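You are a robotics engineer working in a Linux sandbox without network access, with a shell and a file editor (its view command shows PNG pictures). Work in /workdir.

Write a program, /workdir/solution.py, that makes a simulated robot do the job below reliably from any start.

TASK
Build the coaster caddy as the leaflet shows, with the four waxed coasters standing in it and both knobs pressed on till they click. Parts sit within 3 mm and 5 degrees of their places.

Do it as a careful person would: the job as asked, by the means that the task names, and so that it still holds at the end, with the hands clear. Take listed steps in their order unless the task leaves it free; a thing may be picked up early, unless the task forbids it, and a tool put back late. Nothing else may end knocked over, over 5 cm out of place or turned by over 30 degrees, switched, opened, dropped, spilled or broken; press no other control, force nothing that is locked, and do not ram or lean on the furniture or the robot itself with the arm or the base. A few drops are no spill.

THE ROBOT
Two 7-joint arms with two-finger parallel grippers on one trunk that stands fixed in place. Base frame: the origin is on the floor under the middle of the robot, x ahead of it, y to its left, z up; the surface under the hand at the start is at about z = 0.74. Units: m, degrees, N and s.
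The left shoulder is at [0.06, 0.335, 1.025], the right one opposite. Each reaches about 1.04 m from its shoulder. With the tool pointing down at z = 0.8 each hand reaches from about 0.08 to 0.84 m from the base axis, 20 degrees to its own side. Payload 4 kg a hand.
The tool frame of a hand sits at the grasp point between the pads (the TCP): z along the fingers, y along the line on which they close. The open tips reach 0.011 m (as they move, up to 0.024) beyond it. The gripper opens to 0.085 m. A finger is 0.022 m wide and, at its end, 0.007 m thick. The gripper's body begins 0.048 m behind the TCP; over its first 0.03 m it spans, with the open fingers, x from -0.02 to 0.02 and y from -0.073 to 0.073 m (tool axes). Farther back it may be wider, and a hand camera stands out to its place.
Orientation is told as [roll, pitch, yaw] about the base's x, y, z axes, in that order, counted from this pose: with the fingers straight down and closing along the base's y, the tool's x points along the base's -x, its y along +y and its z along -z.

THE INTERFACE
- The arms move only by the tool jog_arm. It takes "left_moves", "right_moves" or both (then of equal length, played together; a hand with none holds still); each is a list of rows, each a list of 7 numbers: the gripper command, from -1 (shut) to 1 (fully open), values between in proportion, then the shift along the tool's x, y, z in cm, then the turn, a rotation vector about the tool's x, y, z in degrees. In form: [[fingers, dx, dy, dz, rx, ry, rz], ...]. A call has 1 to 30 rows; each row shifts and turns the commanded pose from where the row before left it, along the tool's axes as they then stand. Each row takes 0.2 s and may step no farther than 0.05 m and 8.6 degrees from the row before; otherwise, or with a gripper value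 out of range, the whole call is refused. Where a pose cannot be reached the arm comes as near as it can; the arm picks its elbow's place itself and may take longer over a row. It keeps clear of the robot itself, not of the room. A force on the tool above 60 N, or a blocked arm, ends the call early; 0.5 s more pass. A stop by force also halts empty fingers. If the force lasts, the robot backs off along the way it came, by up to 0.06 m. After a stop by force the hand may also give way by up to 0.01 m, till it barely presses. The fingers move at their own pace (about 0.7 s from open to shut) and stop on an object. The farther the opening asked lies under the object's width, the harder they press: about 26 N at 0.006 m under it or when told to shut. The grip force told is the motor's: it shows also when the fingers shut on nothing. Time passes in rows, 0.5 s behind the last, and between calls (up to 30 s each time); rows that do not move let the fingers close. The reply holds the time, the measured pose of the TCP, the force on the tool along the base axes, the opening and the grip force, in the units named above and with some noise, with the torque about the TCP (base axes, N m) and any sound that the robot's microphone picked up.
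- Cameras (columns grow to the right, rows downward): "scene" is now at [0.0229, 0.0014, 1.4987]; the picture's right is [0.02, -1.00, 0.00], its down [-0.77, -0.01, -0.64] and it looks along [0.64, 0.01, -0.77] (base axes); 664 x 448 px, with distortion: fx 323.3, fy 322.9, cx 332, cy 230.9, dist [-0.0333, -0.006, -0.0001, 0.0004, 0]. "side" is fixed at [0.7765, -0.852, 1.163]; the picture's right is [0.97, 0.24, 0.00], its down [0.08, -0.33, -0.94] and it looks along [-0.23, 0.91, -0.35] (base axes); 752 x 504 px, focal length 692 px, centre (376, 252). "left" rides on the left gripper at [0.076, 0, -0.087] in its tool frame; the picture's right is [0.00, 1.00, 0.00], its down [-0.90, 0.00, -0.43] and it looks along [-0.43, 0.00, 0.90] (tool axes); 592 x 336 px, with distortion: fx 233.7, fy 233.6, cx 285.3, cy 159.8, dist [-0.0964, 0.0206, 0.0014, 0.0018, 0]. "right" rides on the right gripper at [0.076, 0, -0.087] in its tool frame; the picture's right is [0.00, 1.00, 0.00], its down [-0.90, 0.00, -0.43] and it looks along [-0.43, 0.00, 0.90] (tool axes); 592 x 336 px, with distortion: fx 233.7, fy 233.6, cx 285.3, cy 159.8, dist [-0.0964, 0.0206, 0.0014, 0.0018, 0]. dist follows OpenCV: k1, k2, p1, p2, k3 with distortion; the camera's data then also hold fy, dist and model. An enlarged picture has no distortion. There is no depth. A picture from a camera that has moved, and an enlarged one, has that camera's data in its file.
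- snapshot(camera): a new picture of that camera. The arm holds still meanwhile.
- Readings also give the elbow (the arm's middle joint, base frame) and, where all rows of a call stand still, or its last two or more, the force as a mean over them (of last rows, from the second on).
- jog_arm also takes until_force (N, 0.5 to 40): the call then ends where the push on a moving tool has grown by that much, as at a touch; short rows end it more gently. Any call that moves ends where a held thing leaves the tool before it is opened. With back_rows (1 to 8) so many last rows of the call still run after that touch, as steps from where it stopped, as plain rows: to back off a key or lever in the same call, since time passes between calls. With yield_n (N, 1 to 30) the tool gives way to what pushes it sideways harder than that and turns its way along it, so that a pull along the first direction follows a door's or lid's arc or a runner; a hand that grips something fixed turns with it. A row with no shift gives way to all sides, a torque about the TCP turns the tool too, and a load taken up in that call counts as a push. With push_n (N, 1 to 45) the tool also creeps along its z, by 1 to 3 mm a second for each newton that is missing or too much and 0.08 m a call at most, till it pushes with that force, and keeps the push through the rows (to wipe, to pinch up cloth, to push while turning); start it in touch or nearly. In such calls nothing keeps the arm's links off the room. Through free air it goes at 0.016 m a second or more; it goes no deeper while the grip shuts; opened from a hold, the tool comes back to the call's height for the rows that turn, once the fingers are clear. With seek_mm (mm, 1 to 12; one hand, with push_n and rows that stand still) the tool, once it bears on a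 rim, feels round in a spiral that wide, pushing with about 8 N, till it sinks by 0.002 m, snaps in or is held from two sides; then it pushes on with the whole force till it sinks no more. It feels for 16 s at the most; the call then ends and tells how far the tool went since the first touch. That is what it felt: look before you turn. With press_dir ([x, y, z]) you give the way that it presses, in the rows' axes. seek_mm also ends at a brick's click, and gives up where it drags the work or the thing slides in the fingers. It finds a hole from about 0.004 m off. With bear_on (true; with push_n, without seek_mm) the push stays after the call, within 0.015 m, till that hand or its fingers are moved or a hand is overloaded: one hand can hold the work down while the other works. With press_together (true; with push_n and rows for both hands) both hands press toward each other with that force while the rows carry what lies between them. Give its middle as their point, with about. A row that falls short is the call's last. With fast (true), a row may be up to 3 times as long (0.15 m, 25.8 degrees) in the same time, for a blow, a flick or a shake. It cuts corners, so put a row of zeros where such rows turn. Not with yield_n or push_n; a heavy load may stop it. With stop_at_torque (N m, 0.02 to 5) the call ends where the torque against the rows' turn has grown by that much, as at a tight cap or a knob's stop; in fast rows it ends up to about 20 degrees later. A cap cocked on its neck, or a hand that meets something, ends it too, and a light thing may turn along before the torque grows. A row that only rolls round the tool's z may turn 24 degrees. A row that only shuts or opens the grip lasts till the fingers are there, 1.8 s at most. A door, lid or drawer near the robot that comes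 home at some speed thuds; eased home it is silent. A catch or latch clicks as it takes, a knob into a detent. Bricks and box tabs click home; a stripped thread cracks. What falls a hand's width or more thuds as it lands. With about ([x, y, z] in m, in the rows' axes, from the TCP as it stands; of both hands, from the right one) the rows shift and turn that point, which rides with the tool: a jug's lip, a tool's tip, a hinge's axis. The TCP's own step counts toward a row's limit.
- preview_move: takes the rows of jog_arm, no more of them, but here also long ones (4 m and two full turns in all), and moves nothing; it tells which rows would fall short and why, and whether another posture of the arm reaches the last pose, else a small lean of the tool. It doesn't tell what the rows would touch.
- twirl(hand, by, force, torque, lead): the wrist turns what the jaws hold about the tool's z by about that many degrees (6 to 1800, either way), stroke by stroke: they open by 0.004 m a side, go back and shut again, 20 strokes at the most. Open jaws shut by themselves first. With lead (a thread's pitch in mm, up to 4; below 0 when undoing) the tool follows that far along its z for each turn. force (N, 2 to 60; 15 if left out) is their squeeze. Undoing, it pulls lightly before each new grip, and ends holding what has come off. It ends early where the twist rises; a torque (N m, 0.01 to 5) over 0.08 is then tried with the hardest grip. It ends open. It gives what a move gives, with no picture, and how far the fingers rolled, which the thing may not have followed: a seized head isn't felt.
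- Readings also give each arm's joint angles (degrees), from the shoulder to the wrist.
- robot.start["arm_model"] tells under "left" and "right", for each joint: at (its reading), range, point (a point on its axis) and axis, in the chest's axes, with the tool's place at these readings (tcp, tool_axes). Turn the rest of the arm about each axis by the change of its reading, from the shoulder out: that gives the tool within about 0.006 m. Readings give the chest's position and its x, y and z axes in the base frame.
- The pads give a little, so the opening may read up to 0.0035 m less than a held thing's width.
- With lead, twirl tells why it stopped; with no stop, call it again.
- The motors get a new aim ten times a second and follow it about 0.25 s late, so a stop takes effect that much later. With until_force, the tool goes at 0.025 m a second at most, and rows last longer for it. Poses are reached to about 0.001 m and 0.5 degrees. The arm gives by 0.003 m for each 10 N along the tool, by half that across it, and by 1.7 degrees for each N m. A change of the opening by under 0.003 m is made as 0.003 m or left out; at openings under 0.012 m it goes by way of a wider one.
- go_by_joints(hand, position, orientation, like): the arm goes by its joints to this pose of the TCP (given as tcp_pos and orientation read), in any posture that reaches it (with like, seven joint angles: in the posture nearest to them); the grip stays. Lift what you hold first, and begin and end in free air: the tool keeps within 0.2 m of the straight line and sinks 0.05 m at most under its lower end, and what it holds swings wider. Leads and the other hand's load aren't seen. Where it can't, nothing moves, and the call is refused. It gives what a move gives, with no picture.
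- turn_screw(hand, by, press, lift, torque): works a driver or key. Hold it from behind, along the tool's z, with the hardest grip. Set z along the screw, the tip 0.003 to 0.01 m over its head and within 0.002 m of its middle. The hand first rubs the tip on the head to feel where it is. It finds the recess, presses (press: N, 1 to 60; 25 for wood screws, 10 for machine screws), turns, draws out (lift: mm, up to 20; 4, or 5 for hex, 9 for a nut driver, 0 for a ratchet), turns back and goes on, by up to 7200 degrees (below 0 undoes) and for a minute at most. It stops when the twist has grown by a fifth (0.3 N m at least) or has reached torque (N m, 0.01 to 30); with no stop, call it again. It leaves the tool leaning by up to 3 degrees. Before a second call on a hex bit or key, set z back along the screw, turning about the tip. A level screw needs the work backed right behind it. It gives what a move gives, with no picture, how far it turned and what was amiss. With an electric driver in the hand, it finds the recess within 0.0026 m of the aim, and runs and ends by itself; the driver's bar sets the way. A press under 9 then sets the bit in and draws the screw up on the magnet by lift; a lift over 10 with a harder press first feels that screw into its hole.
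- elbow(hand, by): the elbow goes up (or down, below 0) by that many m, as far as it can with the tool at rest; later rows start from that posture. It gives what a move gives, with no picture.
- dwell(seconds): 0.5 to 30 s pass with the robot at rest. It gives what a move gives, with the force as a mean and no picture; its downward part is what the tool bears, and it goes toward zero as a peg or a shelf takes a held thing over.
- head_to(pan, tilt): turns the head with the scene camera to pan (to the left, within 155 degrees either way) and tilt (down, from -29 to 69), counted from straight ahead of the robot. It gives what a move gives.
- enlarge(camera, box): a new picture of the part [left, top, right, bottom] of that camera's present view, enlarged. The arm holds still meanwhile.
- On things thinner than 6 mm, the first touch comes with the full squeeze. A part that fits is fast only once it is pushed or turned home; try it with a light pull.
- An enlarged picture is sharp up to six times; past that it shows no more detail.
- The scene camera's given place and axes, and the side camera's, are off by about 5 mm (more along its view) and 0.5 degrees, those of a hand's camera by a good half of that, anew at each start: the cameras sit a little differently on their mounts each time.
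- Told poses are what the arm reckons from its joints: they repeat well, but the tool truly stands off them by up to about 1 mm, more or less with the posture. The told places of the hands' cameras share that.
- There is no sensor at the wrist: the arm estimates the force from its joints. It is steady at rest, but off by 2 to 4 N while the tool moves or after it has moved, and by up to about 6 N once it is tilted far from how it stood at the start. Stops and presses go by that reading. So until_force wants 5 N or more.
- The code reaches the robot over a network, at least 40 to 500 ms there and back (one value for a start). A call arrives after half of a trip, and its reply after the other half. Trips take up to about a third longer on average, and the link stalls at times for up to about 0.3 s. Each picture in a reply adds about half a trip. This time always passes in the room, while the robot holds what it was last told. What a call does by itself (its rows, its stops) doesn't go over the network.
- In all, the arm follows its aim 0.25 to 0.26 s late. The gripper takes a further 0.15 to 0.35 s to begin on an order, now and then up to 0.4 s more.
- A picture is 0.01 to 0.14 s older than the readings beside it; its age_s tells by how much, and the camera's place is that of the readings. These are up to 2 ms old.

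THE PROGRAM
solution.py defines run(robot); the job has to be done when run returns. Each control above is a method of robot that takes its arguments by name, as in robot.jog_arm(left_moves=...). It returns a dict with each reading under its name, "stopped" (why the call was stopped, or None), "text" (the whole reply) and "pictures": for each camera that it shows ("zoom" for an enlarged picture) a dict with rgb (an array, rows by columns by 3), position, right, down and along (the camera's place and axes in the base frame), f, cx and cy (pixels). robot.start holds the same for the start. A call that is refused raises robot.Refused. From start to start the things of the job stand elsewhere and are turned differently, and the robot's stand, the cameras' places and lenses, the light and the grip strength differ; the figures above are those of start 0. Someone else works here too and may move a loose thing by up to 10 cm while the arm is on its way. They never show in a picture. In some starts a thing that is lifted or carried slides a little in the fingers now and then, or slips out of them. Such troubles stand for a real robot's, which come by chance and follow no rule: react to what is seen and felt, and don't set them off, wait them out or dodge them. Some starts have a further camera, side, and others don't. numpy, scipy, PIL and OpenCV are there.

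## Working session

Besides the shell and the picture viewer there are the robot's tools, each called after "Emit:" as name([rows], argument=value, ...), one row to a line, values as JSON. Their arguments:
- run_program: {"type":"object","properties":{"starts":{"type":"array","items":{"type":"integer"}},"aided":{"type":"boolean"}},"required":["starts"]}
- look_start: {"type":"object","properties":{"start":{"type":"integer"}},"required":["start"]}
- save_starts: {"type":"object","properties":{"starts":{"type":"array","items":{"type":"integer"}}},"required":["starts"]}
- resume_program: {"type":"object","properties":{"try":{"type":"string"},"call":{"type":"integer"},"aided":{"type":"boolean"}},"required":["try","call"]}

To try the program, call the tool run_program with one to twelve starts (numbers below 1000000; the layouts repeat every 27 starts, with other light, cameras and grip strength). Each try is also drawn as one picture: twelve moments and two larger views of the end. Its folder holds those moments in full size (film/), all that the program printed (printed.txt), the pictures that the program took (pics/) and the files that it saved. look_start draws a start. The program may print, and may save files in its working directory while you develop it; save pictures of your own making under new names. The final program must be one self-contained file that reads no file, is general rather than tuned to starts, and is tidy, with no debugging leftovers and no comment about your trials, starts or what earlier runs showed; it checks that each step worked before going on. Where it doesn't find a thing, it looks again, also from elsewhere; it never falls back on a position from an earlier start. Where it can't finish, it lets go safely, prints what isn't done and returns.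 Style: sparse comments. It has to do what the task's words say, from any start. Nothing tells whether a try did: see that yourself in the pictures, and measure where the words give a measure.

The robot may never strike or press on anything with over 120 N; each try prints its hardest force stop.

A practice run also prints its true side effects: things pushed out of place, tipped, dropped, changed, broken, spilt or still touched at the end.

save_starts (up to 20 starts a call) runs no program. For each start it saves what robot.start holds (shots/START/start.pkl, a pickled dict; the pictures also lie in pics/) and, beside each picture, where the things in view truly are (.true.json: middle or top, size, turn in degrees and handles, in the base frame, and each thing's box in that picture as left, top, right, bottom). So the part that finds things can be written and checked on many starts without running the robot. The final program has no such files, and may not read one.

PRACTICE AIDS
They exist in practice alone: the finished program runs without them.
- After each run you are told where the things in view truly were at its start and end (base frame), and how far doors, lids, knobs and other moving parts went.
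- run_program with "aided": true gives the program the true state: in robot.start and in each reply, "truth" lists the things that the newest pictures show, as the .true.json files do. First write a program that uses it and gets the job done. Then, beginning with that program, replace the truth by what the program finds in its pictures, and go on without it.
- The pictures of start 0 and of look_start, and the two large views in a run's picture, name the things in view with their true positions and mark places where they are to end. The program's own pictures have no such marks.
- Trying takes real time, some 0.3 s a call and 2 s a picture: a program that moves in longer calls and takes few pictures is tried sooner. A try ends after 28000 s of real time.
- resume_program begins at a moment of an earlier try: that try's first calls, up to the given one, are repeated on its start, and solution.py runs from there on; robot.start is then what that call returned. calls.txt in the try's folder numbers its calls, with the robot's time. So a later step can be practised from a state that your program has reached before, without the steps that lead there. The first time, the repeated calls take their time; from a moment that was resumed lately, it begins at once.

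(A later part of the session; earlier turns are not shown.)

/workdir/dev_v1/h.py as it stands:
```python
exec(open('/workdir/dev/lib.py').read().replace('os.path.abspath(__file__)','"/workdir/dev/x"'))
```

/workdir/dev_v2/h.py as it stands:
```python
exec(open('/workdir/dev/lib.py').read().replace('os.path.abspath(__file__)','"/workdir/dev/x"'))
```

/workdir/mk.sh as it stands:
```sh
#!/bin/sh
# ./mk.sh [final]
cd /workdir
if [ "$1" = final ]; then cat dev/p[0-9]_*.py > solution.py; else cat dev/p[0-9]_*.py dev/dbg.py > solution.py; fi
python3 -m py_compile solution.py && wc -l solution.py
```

```bash
cd /workdir && sed -n 260,505p dev/p5_job.py; cat dev/dbg.py
```

```text
        """Places where the part could stand upright and be taken again, the handiest first."""
        arm, kind, bench = plan.arm, plan.part.kind, self.bench
        places = [bench.row @ pose((u * MM, v * MM, 0), yaw)
                  for u, v, yaw in product(range(-450, 130, 30), (-165, -130, -95), range(0, 360, 30))]
        tools = [P @ inverse(G) for P in places]
        costs = [2 * arm.lifting_strain(T) ** 2 + gap(A, T)[0] * 2 + abs(arm.winding(T) - arm.winding(A)) / 300 for T in tools]
        things, found = bench.things(plan.part) + bench.keep_off, 0
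        for i in np.argsort(costs):
            placed = kind.shape.moved(places[i])
            if found == 3 or costs[i] > 3.5:
                return
            if (bench.off_bench(placed.points()).max() < -0.02 and clearance(placed, things) > 0.025
                    and bench.room(tools[i], plan.grip.width + 0.012, plan.part) > 0.008 and self.plans(Part(kind, places[i]))):
                found += 1
                yield places[i]

    def shift_plan(self, parts):
        """A way to set one of these parts down where it can be taken for fitting."""
        plans = [plan for part in parts for plan in self.roomy(self.takes(part, part.kind.grips + part.kind.side_grips))]
        for plan in sorted(plans, key=lambda plan: plan.cost)[:8]:
            for P in self.free_spots(plan, plan.take(), inverse(plan.grip.T)):
                on = self.carry_way(plan, plan.take(), P @ plan.grip.T)[0]
                if self.can_travel(plan.arm, drawn_back(plan.take(), 0.06), [plan.take()] + on + [P @ plan.grip.T]):
                    return plan
        return None

    def choose(self, kind):
        parts = self.bench.loose_ones(kind)
        strays, laid_out = [part for part in parts if part.stray], [part for part in parts if not part.stray]
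        if kind.wood == "pale":  # from the open end of their holder
            laid_out = sorted(laid_out, key=lambda part: gap(part.T, self.bench.base)[0])[:1]
        plan = self.seat_plan(strays) or self.shift_plan(strays) or self.seat_plan(laid_out) or self.shift_plan(laid_out)
        if not plan:
            raise Trouble(f"the {kind.name} can't be reached")
        return plan

    # -------- the steps

    def approach(self, kind):
        """Brings a hand over a part of this kind and looks at it; None if things aren't as planned."""
        plan = self.choose(kind)
        before, self.spot = plan.part.T, plan.part.middle()
        self.travel(plan.arm, drawn_back(plan.take(), 0.06))
        if not self.bench.update(plan.arm.look(), plan.part):
            self.look_for_base()
        elif (plan.part in self.bench.loose and gap(before, plan.part.T)[0] < 0.03
              and self.bench.room(plan.take(), plan.grip.width + 0.016, plan.part) > 0.0):
            return plan
        return None

    def take(self, plan):
        arm, part, T = plan.arm, plan.part, plan.take()
        self.bench.loose.remove(part)
        arm.command = 2 * (plan.grip.width + 0.016) / OPEN - 1
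        over = drawn_back(T, min(0.15, arm.T[2, 3] - T[2, 3]))
        self.move(arm, line(arm.aim, over, 0.01) + [over] * 3)
        self.move(arm, line(over, T, 0.005), until_force=10)
        arm.grip(0.0)
        if not -0.004 < arm.width - plan.grip.width < 0.002:
            raise Trouble(f"the fingers didn't close on the {part.kind.name}")
        plan.G = inverse(arm.T) @ part.T @ plan.grip.rock
        plan.G, self.holding = plan.squared(), plan

    def seating(self, plan, height, offset=(0, 0)):
        """The tool pose that holds the part at this height over its seat."""
        goal = self.bench.base @ plan.seat @ shifted(plan.way_in(height), np.r_[offset, 0] * MM)
        T = goal @ inverse(plan.squared())
        return shifted(T, goal[:3, 3] - (T @ plan.G)[:3, 3])

    def standing(self, plan):
        """The held part's offset from its way in (mm) and its height over its seat."""
        at = apply(inverse(self.bench.base @ plan.seat), plan.held()[:3, 3])
        return (at - plan.way_in(at[2])[:3, 3])[:2] / MM, at[2]

    def carry(self, plan):
        """Brings the held part over its seat, with a look before the narrow stretch."""
        arm = plan.arm
        for leg in range(6):
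            hover = self.seating(plan, plan.part.kind.hover)
            distance, angle = gap(arm.T, hover)
            if leg and distance < 0.008 and angle < 8:
                return
            way, roomy, _ = self.carry_way(plan, arm.aim, hover)
            self.move(arm, way[:roomy])
            if leg or len(way) - roomy < 4:
                self.move(arm, paced([arm.aim] + way[roomy:] + [hover], 0.005), until_force=9)
            self.sight(plan)
        raise Trouble(f"the {plan.part.kind.name} didn't get over its place")

    def feel_in(self, plan):
        """Lowers the held part; where it catches, tries likely places round about. True once it is home."""
        arm, kind = plan.arm, plan.part.kind
        gates = np.array(list(kind.gates)) * MM
        wanted = np.array([0.0, self.offsets.get((arm, plan.grip), 0.0)])
        aimed, height, caught, gate, odds = wanted, kind.hover, np.inf, None, None
        for _ in range(40):
            last = max([-0.006, *gates[gates + 0.004 < height] + 0.0025])
            steps = [height]
            while steps[-1] > last:
                near = any(-0.004 < steps[-1] - z < 0.005 for z in (*gates, 0.0, -0.004))
                steps.append(max(last, steps[-1] - (0.0012 if near else 0.004)))
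            down = [self.seating(plan, z, aimed) for z in steps]
            lift = raised(arm.aim, max(0.0, down[0][2, 3] - arm.aim[2, 3]))
            stopped = arm.follow([lift] + line(lift, down[0], 0.002, 1) + down, until_force=7)
            self.check_hold()
            at, height = self.standing(plan)
            if height < -0.003:  # it has slid in the fingers, or nothing is under it
                self.sight(plan)
                return gap(plan.held(), self.bench.base @ plan.seat)[0] < 0.008
            if height < kind.proud and (stopped or last < 0):
                if kind is COASTER and gap(plan.G, inverse(plan.grip.T))[0] < 0.003:
                    self.offsets[arm, plan.grip] = at[1]
                return True
            if stopped or height > last + 0.002:
                nearest = min(kind.gates, key=lambda z: abs(z - height / MM))
                if nearest == gate and height < caught - 0.004:  # it gives way in the fingers
                    return False
                if height < caught - 0.0025:
                    caught, gate, odds = height, nearest, Odds(wanted, kind.gates[nearest])
                if height < caught + 0.002:
                    odds.missed(at)
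                wanted = odds.best()
                height += 0.0025
            aimed = wanted + np.clip(0.6 * (aimed - at), -1, 1)
        return False

    def insert(self, plan):
        for _ in range(3):
            self.carry(plan)
            if self.feel_in(plan):
                return
            offset, height = self.standing(plan)
            hover = plan.part.kind.hover
            self.move(plan.arm, [self.seating(plan, z, offset) for z in np.arange(min(height, hover - 0.004) + 0.004, hover + 0.002, 0.004)])
        raise Trouble(f"the {plan.part.kind.name} didn't go home")

    def press(self, arm):
        """Presses down harder and harder; True at a click."""
        for force in (12, 22, 30):
            if "snap" not in arm.reply["text"]:
                arm.follow(line(arm.aim, raised(arm.aim, -0.0004 * force), 0.001), until_force=force)
        return "snap" in arm.reply["text"]

    def press_from_above(self, plan):
        arm = plan.arm
        arm.grip(0.0)
        touch = shifted(arm.aim, apply(self.bench.base @ plan.seat, (0, 0, 0.022)) - apply(arm.aim, (0, 0, TIP)))
        self.move(arm, line(arm.aim, raised(touch, 0.02), 0.01), until_force=10)
        arm.follow(line(arm.aim, touch, 0.002), until_force=7)
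        clicked = self.press(arm)
        self.move(arm, line(arm.aim, raised(touch, 0.06), 0.008))
        return clicked

    def let_go(self, arm):
        self.holding = None
        arm.grip(arm.width + (0.005 if abs(arm.width - 0.015) < 0.002 else 0.012))
        self.move(arm, line(arm.aim, drawn_back(arm.aim, 0.07), 0.008))

    def put_down(self, plan):
        """Stands the held part on a free spot of the bench."""
        arm, part = plan.arm, plan.part
        for P in self.free_spots(plan, arm.aim, plan.G):
            T = P @ inverse(plan.G)
            way = self.carry_way(plan, arm.aim, T)[0]
            if arm.can_follow(way + [T]):
                self.move(arm, way)
                arm.follow(line(arm.aim, raised(T, -0.012), 0.002), until_force=6)
                self.check_hold()
                self.bench.loose.append(Part(part.kind, P, False, True))
                self.let_go(arm)
                return
        raise Trouble(f"there is no place to put the {part.kind.name} down")

    def sits_right(self, plan):
        plan.arm.grip(0.05)
        picture = plan.arm.look()
        base_seen = self.bench.check_base(picture)
        screens = self.bench.things("base") + self.bench.caddy(plan.part).moved(self.bench.base)
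        found = fit([picture], Guess(plan.part.kind.shape, self.bench.base @ plan.seat, spread(0.7, 0.7, 4, 0.5, 1, 0.5)), screens)
        return base_seen and found.change[2] < 0.003 and found.match > 0.45

    def fit_one(self, kind):
        plan = self.approach(kind)
        if not plan:
            return
        self.take(plan)
        if plan.seat is None:
            self.put_down(plan)
            return
        self.insert(plan)
        clicked = kind is KNOB and self.press(plan.arm)
        self.let_go(plan.arm)
        plan.part.T = plan.seat
        self.bench.fitted.append(plan.part)
        if not (clicked or self.press_from_above(plan) if kind is KNOB else self.sits_right(plan)):
            self.bench.fitted.remove(plan.part)
            raise Trouble(f"the {kind.name} doesn't sit right")
        self.spot = None

    def free_hands(self):
        if self.holding:
            self.put_down(self.holding)
        for arm in self.arms:
            if arm.command < 0 and arm.width > 0.004 and arm.command < 2 * arm.width / OPEN - 1.2:
                self.let_go(arm)

    def do_step(self, kind):
        trouble = Trouble(f"the {kind.name} couldn't be taken")
        for _ in range(len(kind.seats) + 9):
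            try:
                self.free_hands()
                if self.bench.missing(kind) and (self.spot is not None or not self.bench.loose_ones(kind)):
                    self.look_for(kind)
                if self.bench.free_seats(kind):
                    self.fit_one(kind)
            except self.failures as failure:
                trouble = failure
            if not self.bench.free_seats(kind):
                return
        raise trouble

    def finish(self):
        for step in [self.free_hands] + [partial(self.park, arm) for arm in self.arms]:
            try:
                step()
            except self.failures as failure:
                print("The hands aren't clear:", failure)

    def build(self):
        self.survey()
        for kind in STEPS:
            self.do_step(kind)


def run(robot):
    job = Job(robot)
    try:
        job.build()
    except job.failures as failure:
        print(f"Stopped: {failure}. Not fitted:",
              ", ".join(f"{len(job.bench.free_seats(kind))} x {kind.name}" for kind in STEPS if job.bench.free_seats(kind)))
    job.finish()


# ---- development hooks (not part of the final program)
import pickle, time, traceback
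_L = open("log.txt", "w")
_T0 = time.time()
np.set_printoptions(precision=2, suppress=True, linewidth=220)
def LOG(*a):
    print("%4.0f" % (time.time() - _T0), *a, file=_L, flush=True)
def _show(v): return np.r_[v[:3] * 1000, np.degrees(v[3:])]
def _p(T): return "(%.1f %.1f %.1f | %s)" % (*(T[:3, 3] * 1000), np.round(Rotation.from_matrix(T[:3, :3]).as_euler("xyz", degrees=True), 1))
_N = [0, 0]
_JOB = [None]
class _Spy:
    def __init__(s, robot):
        s._r = robot; s.start = robot.start; s.Refused = robot.Refused; s.truth = robot.start.get("truth")
    def __getattr__(s, name):
        f = getattr(s._r, name)
        def call(**k):
            _N[0] += 1
            try:
                r = f(**k)
            except s.Refused as e:
                LOG("  #%d" % _N[0], name, "REFUSED", e); raise
            if name == "jog_arm":
                side = "left" if "left_moves" in k else "right"
                extra = {a: b for a, b in k.items() if not a.endswith("moves")}
                known = ("clock", "left_", "right_", "chest", "head", "left joints", "right joints")
                rest = [l for l in r["text"].split("\n") if l.strip() and not l.startswith(known) and not l.startswith("truth")]
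                LOG("  #%d t%.0f" % (_N[0], r["clock"]), side[0], len(k[side + "_moves"]), extra or "", r[side + "_tcp_pos"], r[side + "_orientation"], "F", r[side + "_force"], "w", r[side + "_gripper_width"], "J", np.round(r[side + "_joint angles"]).astype(int), "STOP" if r["stopped"] else "", " ".join(rest).replace("the force on the tool changed by as much as was asked; the commanded pose now lies on the row's line, as far along as the tool got", "F")[:400])
            elif name == "preview_move":
                LOG("  #%d" % _N[0], "preview", r["text"][:160].replace("\n", " "))
            elif name in ("snapshot", "enlarge"):
                s.truth = r.get("truth")
                LOG("  #%d" % _N[0], name, k.get("camera"))
            return r
        return call
def _wrap(cls, name, after):
    f = getattr(cls, name)
    def g(self, *a, **k):
        r = f(self, *a, **k); after(self, r, *a); return r
    setattr(cls, name, g)
def _state(tag, picture):
    job = _JOB[0]; b = job.bench
    st = dict(tag=tag, call=_N[0], data=picture.data, T=picture.T, hand=[(a.side, a.T, a.width) for a in job.arms], base=b.base, fixed=dict(b.fixed), rough=set(b.rough),
              loose=[(p.kind.name, p.T, p.rough) for p in b.loose], fitted=[(p.kind.name, p.T) for p in b.fitted],
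              held=job.holding and (job.holding.arm.side, job.holding.part.kind.name, job.holding.G), row=b.row, spot=job.spot, truth=job.robot.truth)
    pickle.dump(st, open("p%03d.pkl" % _N[0], "wb"))
_wrap(Arm, "look", lambda s, r: _state(s.side, r))
_wrap(Job, "overview", lambda s, r, *a: _state("scene", r))
_wrap(Arm, "calibrate", lambda s, r, *a: LOG("calibrate", s.side, round(r, 2), _show(untwist(inverse(CAMERA) @ s.camera))))
_wrap(Job, "choose", lambda s, r, *a: LOG("PLAN", r.part.kind.name, r.arm.side, "cost %.2f" % r.cost, "part", _p(r.part.T), "grip", _p(r.grip.T @ DOWN), "rock %.0f" % gap(r.grip.rock, np.eye(4))[1], "seat", r.seat is not None and _p(r.seat), r.tilt))
_fit = fit
def fit(pictures, guess, *a, **k):
    r = _fit(pictures, guess, *a, **k)
    import sys
    caller = sys._getframe(1).f_code.co_name
    if caller == "refit": caller = sys._getframe(2).f_code.co_name
    if caller not in ("detect", "<genexpr>", "follow_slide", "tried"):
        LOG("    fit", caller, "sup %.2f m %.2f n %d" % (r.support, r.match, r.seen), "chg", _show(r.change), _p(r.T))
    return r
def _truth(s, r, *a):
    for t in s.robot.truth or []:
        if "caddy" in t["name"] and "leaflet" not in t["name"] or "waxed" in t["name"]:
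            b = s.bench.base
            if norm(np.array(t["centre"][:2]) - b[:2, 3]) < 0.09:
                LOG("      true", t["name"], np.round(apply(inverse(b), t["centre"]) * 1000, 1), "yaw", round(wrap(t["yaw"] - heading(b)), 1), "tilt", t["tilt"])
_wrap(Job, "sits_right", _truth)
def _held_truth(s, r, *a):
    arm, part, G = a[0].arm, a[0].part, a[0].G
    mid = {"end piece": 0.071, "rail": 0.011, "coaster": 0.0475, "handle bar": 0.006, "knob": 0.011}[part.kind.name]
    c = apply(arm.T @ G, (0, 0, mid))
    ts = [t for t in s.robot.truth or [] if part.kind.name in t["name"]]
    if ts:
        t = min(ts, key=lambda t: norm(t["centre"] - c))
        LOG("      HELD true-believed", np.round((t["centre"] - c) @ (arm.T @ G)[:3, :3] * 1000, 1), "tilt", t["tilt"])
_wrap(Job, "sight", _held_truth)
_fs = follow_slide
def follow_slide(picture, shape, P, *a):
    r = _fs(picture, shape, P, *a); d = _show(untwist(inverse(P) @ r))
    LOG("    SLIDE" if abs(d[[0, 2, 4]]).max() > 0.6 else "    held", d); return r
_wrap(Job, "standing", lambda s, r, *a: LOG("      at", r[0], "h %.1f" % (r[1] * 1000)))
_KINDS = {k.name: k for k in STEPS}
def _dump(job):
    b = job.bench
    pickle.dump(dict(base=b.base, fixed=b.fixed, rough=b.rough, row=b.row, keep_off=[(q.planes, q.wire) for q in b.keep_off.solids],
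                     loose=[(p.kind.name, p.T, p.rough, p.stray) for p in b.loose], fitted=[(p.kind.name, p.T) for p in b.fitted], spot=job.spot,
                     arms=[(a.camera, a.aim, a.command) for a in job.arms]), open("s%03d.pkl" % _N[0], "wb"))
    LOG("STATE at call", _N[0])
def _restore(job, st):
    b = job.bench
    b.base, b.fixed, b.rough, b.keep_off = st["base"], st["fixed"], st["rough"], Shape([Solid(*q) for q in st["keep_off"]])
    b.row = st["row"]
    job.spot = st.get("spot"); b.loose = [Part(_KINDS[n], *r) for n, *r in st["loose"]]; b.fitted = [Part(_KINDS[n], T) for n, T in st["fitted"]]
    for a, v in zip(job.arms, st["arms"]): a.camera, a.aim, a.command = v
_fit_one = Job.fit_one
def _fit_one2(self, kind):
    _dump(self); return _fit_one(self, kind)
Job.fit_one = _fit_one2
def _located(s, r, pictures, kind, spot):
    b = s
    LOG("LOCATED", kind.name, r, "loose", [(_p(p.T), np.round(p.middle() * 1000, 1)) for p in b.loose if p.stray], "fitted", len(b.fitted))
    LOG("      truth", [(t["centre"], t.get("yaw"), t.get("tilt")) for t in _JOB[0].robot.truth or [] if kind.name in t["name"]])
_wrap(Bench, "find_stray", _located)
_loc = locate
def locate(*a):
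    r = _loc(*a); LOG("  locate", r and "score %.2f match %.2f n %d %s" % (r.score, r.match, r.seen, _p(r.T))); return r
_step = Job.do_step
Job.do_step = lambda self, kind: self.bench.free_seats(kind) and _step(self, kind)
_init = Job.__init__
def _init2(self, robot):
    _JOB[0] = self; _init(self, robot)
Job.__init__ = _init2
_tinit = Trouble.__init__
Trouble.__init__ = lambda s, *a: (LOG("TROUBLE", *a), _tinit(s, *a))[1]
_run = run
def run(robot):
    spy = _Spy(robot)
    _run(spy)
    if _JOB[0].bench.free_seats(KNOB) and spy.truth:
        for cam in ("left", "right", "scene"):
            r = spy.snapshot(camera=cam)
            LOG("FINAL", cam, [(t["name"], t["centre"], t.get("yaw"), t.get("tilt")) for t in r["truth"] if "caddy" in t["name"] or "waxed" in t["name"]])
    LOG("end")
```

```bash
cd /workdir && cat dev/plan_test.py dev/lib.py dev/sum.py dev/lg.sh dev/view.py dev/x.sh dev/resume.sh
```

```text
exec(open('/workdir/dev/h.py').read())
LOG=lambda *a: None
class Rb:
    Refused=KeyError
    def preview_move(s,**k): return {'text':''}
def world(n):
    tr=truth_of(n); r=Rb(); r.start=pickle.load(open(f'/workdir/shots/{n}/start.pkl','rb'))
    job=Job(r); b=job.bench
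    g=lambda nm:[t for t in tr if t['name']==nm]
    base=g('caddy base'); co=g('waxed coaster'); en=g('caddy end piece')
    if not base or len(co)<4 or len(en)<2: return None
    c=np.mean([t['centre'] for t in co],0); e=np.mean([t['centre'] for t in en],0)
    yaw=np.degrees(np.arctan2(*(e-c)[1::-1]))
    b.base=pose((*base[0]['centre'][:2],.76),base[0]['yaw'])
    for name,p in (('rack',c),('stand',e)):
        b.fixed[name]=pose((*p[:2],.76),yaw+90); k,sl=HOLDERS[name]; b.loose+=[Part(k,b.fixed[name]@S,False) for S in sl]
    row=pose((*e[:2],TABLE),yaw)
    b.row=row; b.rough=set()
    lf=g('coaster caddy leaflet')
    u=apply(inverse(row),lf[0]['centre']) if lf else (-.225,.2)
    b.fixed['leaflet']=row@pose((u[0],u[1]-0.0965,0))
    zones = [(165, 500, -220, 50, 16), (160, 500, 50, 200, 130), (190, 500, 160, 200, 420), (-600, 500, 320, 360, 600)]
    b.keep_off = total(slab(rectangle(*zone[:4]), 0, zone[4]) for zone in zones).moved(row)
    for nm,k in (('caddy rail',RAIL),('caddy handle bar',BAR),('caddy knob',KNOB)):
        b.loose+=[Part(k,pose((*t['centre'][:2],TABLE),0 if k is KNOB else t['yaw'])) for t in g(nm)]
    for a in job.arms: a.T=a.aim=a.rest; a.joints=[0]*6+[180-a.winding(a.rest)]
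    return job
if __name__=='__main__':
  for n in map(int,sys.argv[1:]):
    job=world(n)
    if not job: print(n,'no truth'); continue
    b=job.bench; out=[]; t=time.time()
    for kind in STEPS:
        while b.free_seats(kind):
            if not any(p.kind is kind for p in b.loose): out.append(kind.name[0]+'?'); break
            try: plan=job.choose(kind)
            except Trouble as e: out.append('**'+kind.name+'**'); b.fitted+=[Part(kind,S) for S in b.free_seats(kind)]; b.loose=[p for p in b.loose if p.kind is not kind]; break
            if plan.seat is None: out.append('**shift '+kind.name+'**'); b.loose.remove(plan.part); b.loose.append(Part(kind,next(job.free_spots(plan,plan.take(),inverse(plan.grip.T))),False,True)); continue
            take=plan.take(); ar=b.things(plan.part)+b.keep_off; put=job.goal(plan)
            way,roomy,toll=job.carry_way(plan,take,raised(put,kind.hover)); G=inverse(plan.grip.T)
            body=hand_shape(plan.grip.width)+kind.shape.moved(G); cl=min(clearance(body.moved(T),ar,0.02) for T in paced(way[5:],0.005)[::2]) if os.environ.get('CL') else 0
            hi=max((T@G)[2,3] for T in way)-TABLE
            rk=gap(plan.grip.rock,np.eye(4))[1]
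            out.append('%s%s%.1f[%d%s %d/%d h%d n%d/%d c%d]'%(kind.name[0].upper(),plan.arm.side[0],plan.cost,round(-np.degrees(np.arcsin(plan.grip.T[2,0]))),'r%d'%round(rk) if rk>1 else '',b.room(take,plan.grip.width+.016,plan.part)*1000,b.room(put,plan.grip.width+.004,plan.part)*1000,hi*1000,roomy,len(way),cl*1000))
            b.loose.remove(plan.part); plan.part.T=plan.seat; b.fitted.append(plan.part)
    print(n,' '.join(out),'%.0fs'%(time.time()-t),flush=True)
import os,sys,pickle,json,time,glob
_d=os.path.dirname(os.path.abspath(__file__))
for _f in sorted(glob.glob(_d+'/p[0-9]_*.py')): exec(compile(open(_f).read(),_f,'exec'))
np.set_printoptions(precision=2,suppress=True,linewidth=200)
def draw(pic,shapes,screens=None,k=2,cols=((0,255,255),(255,0,255),(255,255,0))):
    im=cv2.resize(np.ascontiguousarray(pic.data['rgb']),None,fx=k,fy=k,interpolation=cv2.INTER_CUBIC)
    for i,s in enumerate(shapes):
        m=pic.visible(s,total(shapes[:i]+shapes[i+1:])+(screens or Shape()))
        if len(m):
            for u in pic.project(m['at']): cv2.circle(im,tuple(int(round(v*16)) for v in (u+.5)*k-.5),14,cols[i%len(cols)],-1,cv2.LINE_AA,4)
    return im
def save(name,ims,cols=2):
    h=max(i.shape[0] for i in ims); w=max(i.shape[1] for i in ims)
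    W=np.zeros((h*((len(ims)+cols-1)//cols),w*cols,3),np.uint8)
    for n,i in enumerate(ims): W[(n//cols)*h:(n//cols)*h+i.shape[0],(n%cols)*w:(n%cols)*w+i.shape[1]]=i
    cv2.imwrite(name,W[...,::-1])
def tcp(r,h):
    ro,pi,ya=r[h+'_orientation']; return pose(r[h+'_tcp_pos'],ya,pi,ro)@DOWN
def show(v): return np.r_[v[:3]*1000,np.degrees(v[3:])]
def truth_of(s):
    out=[]
    for f in sorted(glob.glob(f'/workdir/shots/{s}/pics/*.true.json')):
        for t in json.load(open(f))['things']:
            if not any(u['name']==t['name'] and u['centre']==t['centre'] for u in out): out.append(t)
    return out
def wire(im,pic,shape,k,col=(255,0,255)):
    for s in shape.solids:
        for u in pic.project(s.wire):
            if abs(u).max()<5000: cv2.circle(im,tuple(int(round(v)) for v in (u+.5)*k-.5),1,col,-1)
    return im
class _Rb:
    Refused=KeyError
    def preview_move(s,**k): return {'text':''}
def restored(run,n,layout=0):
    r=_Rb(); r.start=pickle.load(open(f'/workdir/shots/{layout}/start.pkl','rb'))
    job=Job(r); b=job.bench; st=pickle.load(open(f'/workdir/runs/{run}/s{n:03d}.pkl','rb')); K={k.name:k for k in STEPS}
    b.base, b.fixed, b.rough, b.keep_off = st["base"], st["fixed"], st["rough"], Shape([Solid(*q) for q in st["keep_off"]])
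    b.row = st["row"]
    job.spot=st.get("spot"); b.loose = [Part(K[n], *r) for n, *r in st["loose"]]; b.fitted = [Part(K[n], T) for n, T in st["fitted"]]
    for a, v in zip(job.arms, st["arms"]):
        a.camera, a.aim, a.command = v; a.T=a.aim; a.joints=[0]*6+[180-a.winding(a.T)]
    return job
# sum.py RUNPREFIX: one line per part
import sys,glob,re
for d in sorted(glob.glob('/workdir/runs/%s*'%sys.argv[1]),key=lambda d:int(d.split('start')[1])):
    out=[];cur=None
    for l in open(d+'/log.txt'):
        if ' PLAN ' in l:
            m=re.search(r'PLAN (.*) (left|right) cost',l); cur=[m.group(1)[0].upper()+m.group(2)[0],0,'']; out.append(cur)
        elif cur is None: 
            if 'TROUBLE' in l: out.append(['!'+l.split('TROUBLE')[1].strip(),0,''])
            continue
        elif '   at [' in l: cur[1]+=1
        elif 'SLIDE' in l: cur[2]+='~'
        elif 'TROUBLE' in l: cur[2]+=' !'+l.split('TROUBLE')[1].strip()+'! '
        elif 'heard' in l and 'snap' in l: cur[2]+='*'
        last=l
    print(d.split('/')[-1],' '.join('%s%s%s'%(a,b or '',c) for a,b,c in out),'|',last.strip()[:12])
#!/bin/sh
# compact view of a log: lg.sh RUN [from] [to]
sed -e 's/ J \[[^]]*\]//' -e 's/ err \[[^]]*\]//' -e 's/  */ /g' -e 's/, /,/g' /workdir/runs/$1/log.txt | sed -n "${2:-1},${3:-\$}p" | cut -c1-${W:-260}
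# view.py RUN N [N...]: pictures with the believed world drawn in
exec(open('/workdir/dev/h.py').read())
def load(run,n):
    st=pickle.load(open(f'/workdir/runs/{run}/p{n:03d}.pkl','rb'))
    hand=total(finger_shape(w).moved(T) for s,T,w in st['hand'] if s==st['tag'])
    return st,Picture(st['data'],st['T'],hand)
def shapes_of(st):
    sh=[]
    if st['base'] is not None: sh.append((SHAPES['base']+total(SHAPES[n].moved(T) for n,T in st['fitted'])).moved(st['base']))
    sh.append(total(SHAPES[n].moved(T) for n,T,_ in st['loose'])+total(SHAPES[n].moved(T) for n,T in st['fixed'].items()))
    if st['held']:
        T=[T for s,T,w in st['hand'] if s==st['held'][0]][0]; sh.append(SHAPES[st['held'][1]].moved(T@st['held'][2]))
    return sh
if __name__=='__main__':
    ims=[]; k=float(os.environ.get('K',2))
    for n in sys.argv[2:]:
        st,p=load(sys.argv[1],int(n)); ims.append(draw(p,[] if os.environ.get('RAW') else shapes_of(st),k=k))
    save('/workdir/tmp/o.png',ims,int(os.environ.get('C',1)))
#!/bin/sh
# x.sh FILE: the library plus an experiment
cd /workdir; cat dev/p[0-9]_*.py dev/dbg.py $1 > solution.py; python3 -m py_compile solution.py
#!/bin/sh
# resume.sh RUN CALL [extra file]: dev build that takes up the state saved at that call
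cd /workdir; cat dev/p[0-9]_*.py dev/dbg.py > solution.py
python3 - $1 $2 >> solution.py <<'P'
import sys,base64
d=base64.b64encode(open('/workdir/runs/%s/s%03d.pkl'%(sys.argv[1],int(sys.argv[2])),'rb').read()).decode()
print('import base64\n_ST = pickle.loads(base64.b64decode("%s"))\n_N[0] = %d\nJob.survey = lambda self: _restore(self, _ST)'%(d,int(sys.argv[2])))
P
[ -n "$3" ] && cat $3 >> solution.py
python3 -m py_compile solution.py
```

```bash
cd /workdir && ./mk.sh && (timeout 2000 python3 dev/plan_test.py $(seq 0 26) > tmp/plan_all.txt 2>&1 &) ; sleep 1; echo ok
```

```text
1856 solution.py
ok
```

Emit:
run_program(starts=[55,57,58,60], aided=true)

```text
start 55: the program ran to its end; ended at 634 s after 274 calls; force stops 0; side effects: none; picture: runs/023_start55/film.png
truly, at the start (base frame, m): caddy base middle [0.477, -0.079, 0.75], turned 97.0 degrees; waxed coaster middle [0.485, 0.249, 0.792], turned 0.0 degrees; waxed coaster middle [0.485, 0.203, 0.792], turned 0.0 degrees; waxed coaster middle [0.485, 0.157, 0.792], turned 0.0 degrees; waxed coaster middle [0.485, 0.111, 0.792], turned 0.0 degrees; caddy end piece middle [0.485, -0.223, 0.83], turned -90.0 degrees; caddy rail middle [0.315, 0.171, 0.751], turned -84.0 degrees; caddy end piece middle [0.485, -0.287, 0.83], turned -90.0 degrees; caddy rail middle [0.38, 0.125, 0.751], turned 97.0 degrees; caddy handle bar middle [0.321, -0.085, 0.746], turned 62.0 degrees; caddy knob middle [0.499, -0.403, 0.751], turned 93.0 degrees; caddy knob middle [0.383, -0.26, 0.751], turned 174.0 degrees; coaster caddy leaflet middle [0.687, -0.013, 0.873], turned -93.0 degrees; red hose plug middle [0.445, -0.428, 0.747], turned -90.0 degrees
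truly, at the end (base frame, m): caddy base middle [0.473, -0.077, 0.75], turned 97.0 degrees; waxed coaster middle [0.478, -0.116, 0.793], turned 7.0 degrees; waxed coaster middle [0.475, -0.09, 0.793], turned 7.0 degrees; waxed coaster middle [0.472, -0.065, 0.793], turned 7.0 degrees; waxed coaster middle [0.469, -0.039, 0.793], turned 7.0 degrees; caddy end piece middle [0.465, -0.012, 0.831], turned -83.0 degrees; caddy rail middle [0.418, -0.084, 0.787], turned -83.0 degrees; caddy end piece middle [0.481, -0.143, 0.831], turned -83.0 degrees; caddy rail middle [0.528, -0.071, 0.787], turned 97.0 degrees; caddy handle bar middle [0.472, -0.078, 0.898], turned 97.0 degrees; caddy knob middle [0.481, -0.144, 0.915], turned 133.0 degrees; caddy knob middle [0.465, -0.012, 0.915], turned -151.0 degrees; green trainer hose middle [0.353, -0.605, 0.744]

start 57: the program ran to its end; ended at 865 s after 436 calls; force stops 0; side effects: caddy base on the floor; caddy end0 on the floor; caddy handle on the floor; picture: runs/023_start57/film.png
truly, at the start (base frame, m): caddy base middle [0.526, -0.04, 0.75], turned -169.0 degrees; waxed coaster middle [0.535, 0.299, 0.792], turned 0.0 degrees; waxed coaster middle [0.535, 0.253, 0.792], turned 0.0 degrees; waxed coaster middle [0.535, 0.207, 0.792], turned 0.0 degrees; waxed coaster middle [0.535, 0.161, 0.792], turned 0.0 degrees; caddy end piece middle [0.535, -0.173, 0.83], turned -90.0 degrees; caddy rail middle [0.38, 0.212, 0.751], turned -82.0 degrees; caddy end piece middle [0.535, -0.237, 0.83], turned -90.0 degrees; caddy rail middle [0.436, 0.165, 0.751], turned -76.0 degrees; caddy handle bar middle [0.388, -0.1, 0.746], turned 91.0 degrees; caddy knob middle [0.43, -0.276, 0.751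], turned 85.0 degrees; caddy knob middle [0.359, 0.073, 0.751], turned 94.0 degrees; red hose plug middle [0.495, -0.378, 0.747], turned -90.0 degrees; coaster caddy leaflet middle [0.744, -0.008, 0.873], turned -90.0 degrees; red hose plug middle [0.495, -0.432, 0.747], turned -90.0 degrees; red trainer hose middle [0.403, -0.443, 0.744]
truly, at the end (base frame, m): caddy base middle [0.465, -0.022, 0.01], turned -44.0 degrees; waxed coaster middle [0.535, 0.299, 0.792], turned 0.0 degrees; waxed coaster middle [0.535, 0.253, 0.792], turned 0.0 degrees; waxed coaster middle [0.535, 0.207, 0.792], turned 0.0 degrees; waxed coaster middle [0.535, 0.161, 0.792], turned 0.0 degrees; caddy end piece middle [0.338, 0.148, 0.006], turned 178.0 degrees; caddy rail middle [0.38, 0.212, 0.751], turned -82.0 degrees; caddy end piece middle [0.399, 0.045, 0.827], turned 60.0 degrees; caddy rail middle [0.436, 0.165, 0.751], turned -76.0 degrees; caddy handle bar middle [0.065, -0.402, 0.006], turned -141.0 degrees; caddy knob middle [0.43, -0.276, 0.751], turned 85.0 degrees; caddy knob middle [0.359, 0.073, 0.751], turned 94.0 degrees
Stopped: the base wasn't found. Not fitted: 2 x end piece, 2 x rail, 4 x coaster, 1 x handle bar, 2 x knob

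start 58: the program ran to its end; ended at 602 s after 272 calls; force stops 0; side effects: none; picture: runs/023_start58/film.png
truly, at the start (base frame, m): caddy base middle [0.529, -0.089, 0.75], turned 90.0 degrees; waxed coaster middle [0.535, 0.249, 0.792], turned 0.0 degrees; waxed coaster middle [0.535, 0.203, 0.792], turned 0.0 degrees; waxed coaster middle [0.535, 0.157, 0.792], turned 0.0 degrees; waxed coaster middle [0.535, 0.111, 0.792], turned 0.0 degrees; caddy end piece middle [0.535, -0.223, 0.83], turned -90.0 degrees; caddy rail middle [0.354, 0.12, 0.751], turned -108.0 degrees; caddy end piece middle [0.535, -0.287, 0.83], turned -90.0 degrees; caddy rail middle [0.417, 0.179, 0.751], turned -90.0 degrees; caddy handle bar middle [0.388, -0.089, 0.746], turned -105.0 degrees; caddy knob middle [0.499, 0.054, 0.751], turned 51.0 degrees; caddy knob middle [0.379, -0.201, 0.751], turned 13.0 degrees; coaster caddy leaflet middle [0.725, -0.031, 0.873], turned -89.0 degrees; red hose plug middle [0.495, -0.428, 0.747], turned -90.0 degrees; red hose plug middle [0.495, -0.482, 0.747], turned -90.0 degrees; red trainer hose middle [0.403, -0.493, 0.744]
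truly, at the end (base frame, m): caddy base middle [0.528, -0.086, 0.75], turned 91.0 degrees; waxed coaster middle [0.529, -0.125, 0.793], turned 1.0 degrees; waxed coaster middle [0.529, -0.099, 0.793], turned 1.0 degrees; waxed coaster middle [0.528, -0.073, 0.793], turned 1.0 degrees; waxed coaster middle [0.528, -0.047, 0.793], turned 1.0 degrees; caddy end piece middle [0.527, -0.02, 0.831], turned -89.0 degrees; caddy rail middle [0.473, -0.087, 0.787], turned -89.0 degrees; caddy end piece middle [0.529, -0.152, 0.831], turned -89.0 degrees; caddy rail middle [0.584, -0.085, 0.787], turned -89.0 degrees; caddy handle bar middle [0.528, -0.086, 0.898], turned -89.0 degrees; caddy knob middle [0.529, -0.152, 0.915], turned 19.0 degrees; caddy knob middle [0.527, -0.02, 0.915], turned 43.0 degrees

start 60: the program ran to its end; ended at 617 s after 283 calls; force stops 0; side effects: none; picture: runs/023_start60/film.png
truly, at the start (base frame, m): caddy base middle [0.509, 0.028, 0.75], turned 177.0 degrees; waxed coaster middle [0.535, 0.299, 0.792], turned 0.0 degrees; waxed coaster middle [0.535, 0.253, 0.792], turned 0.0 degrees; waxed coaster middle [0.535, 0.207, 0.792], turned 0.0 degrees; waxed coaster middle [0.535, 0.161, 0.792], turned 0.0 degrees; caddy end piece middle [0.535, -0.173, 0.83], turned -90.0 degrees; caddy rail middle [0.385, 0.213, 0.751], turned 103.0 degrees; caddy end piece middle [0.535, -0.237, 0.83], turned -90.0 degrees; caddy rail middle [0.367, 0.021, 0.751], turned -73.0 degrees; caddy handle bar middle [0.398, -0.257, 0.746], turned -65.0 degrees; caddy knob middle [0.476, -0.106, 0.751], turned 128.0 degrees; caddy knob middle [0.594, -0.323, 0.751], turned 1.0 degrees; coaster caddy leaflet middle [0.731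, 0.076, 0.873], turned -92.0 degrees; red hose plug middle [0.495, -0.378, 0.747], turned -90.0 degrees; red hose plug middle [0.495, -0.432, 0.747], turned -90.0 degrees; red trainer hose middle [0.403, -0.443, 0.744]
truly, at the end (base frame, m): caddy base middle [0.506, 0.031, 0.75], turned 178.0 degrees; waxed coaster middle [0.544, 0.029, 0.793], turned 87.0 degrees; waxed coaster middle [0.519, 0.03, 0.793], turned 88.0 degrees; waxed coaster middle [0.492, 0.031, 0.793], turned 88.0 degrees; waxed coaster middle [0.467, 0.033, 0.793], turned 88.0 degrees; caddy end piece middle [0.44, 0.034, 0.831], turned 178.0 degrees; caddy rail middle [0.508, 0.086, 0.787], turned 178.0 degrees; caddy end piece middle [0.571, 0.028, 0.831], turned -2.0 degrees; caddy rail middle [0.504, -0.024, 0.787], turned -2.0 degrees; caddy handle bar middle [0.505, 0.031, 0.898], turned -3.0 degrees; caddy knob middle [0.44, 0.034, 0.915], turned 161.0 degrees; caddy knob middle [0.571, 0.028, 0.915], turned 29.0 degrees
```

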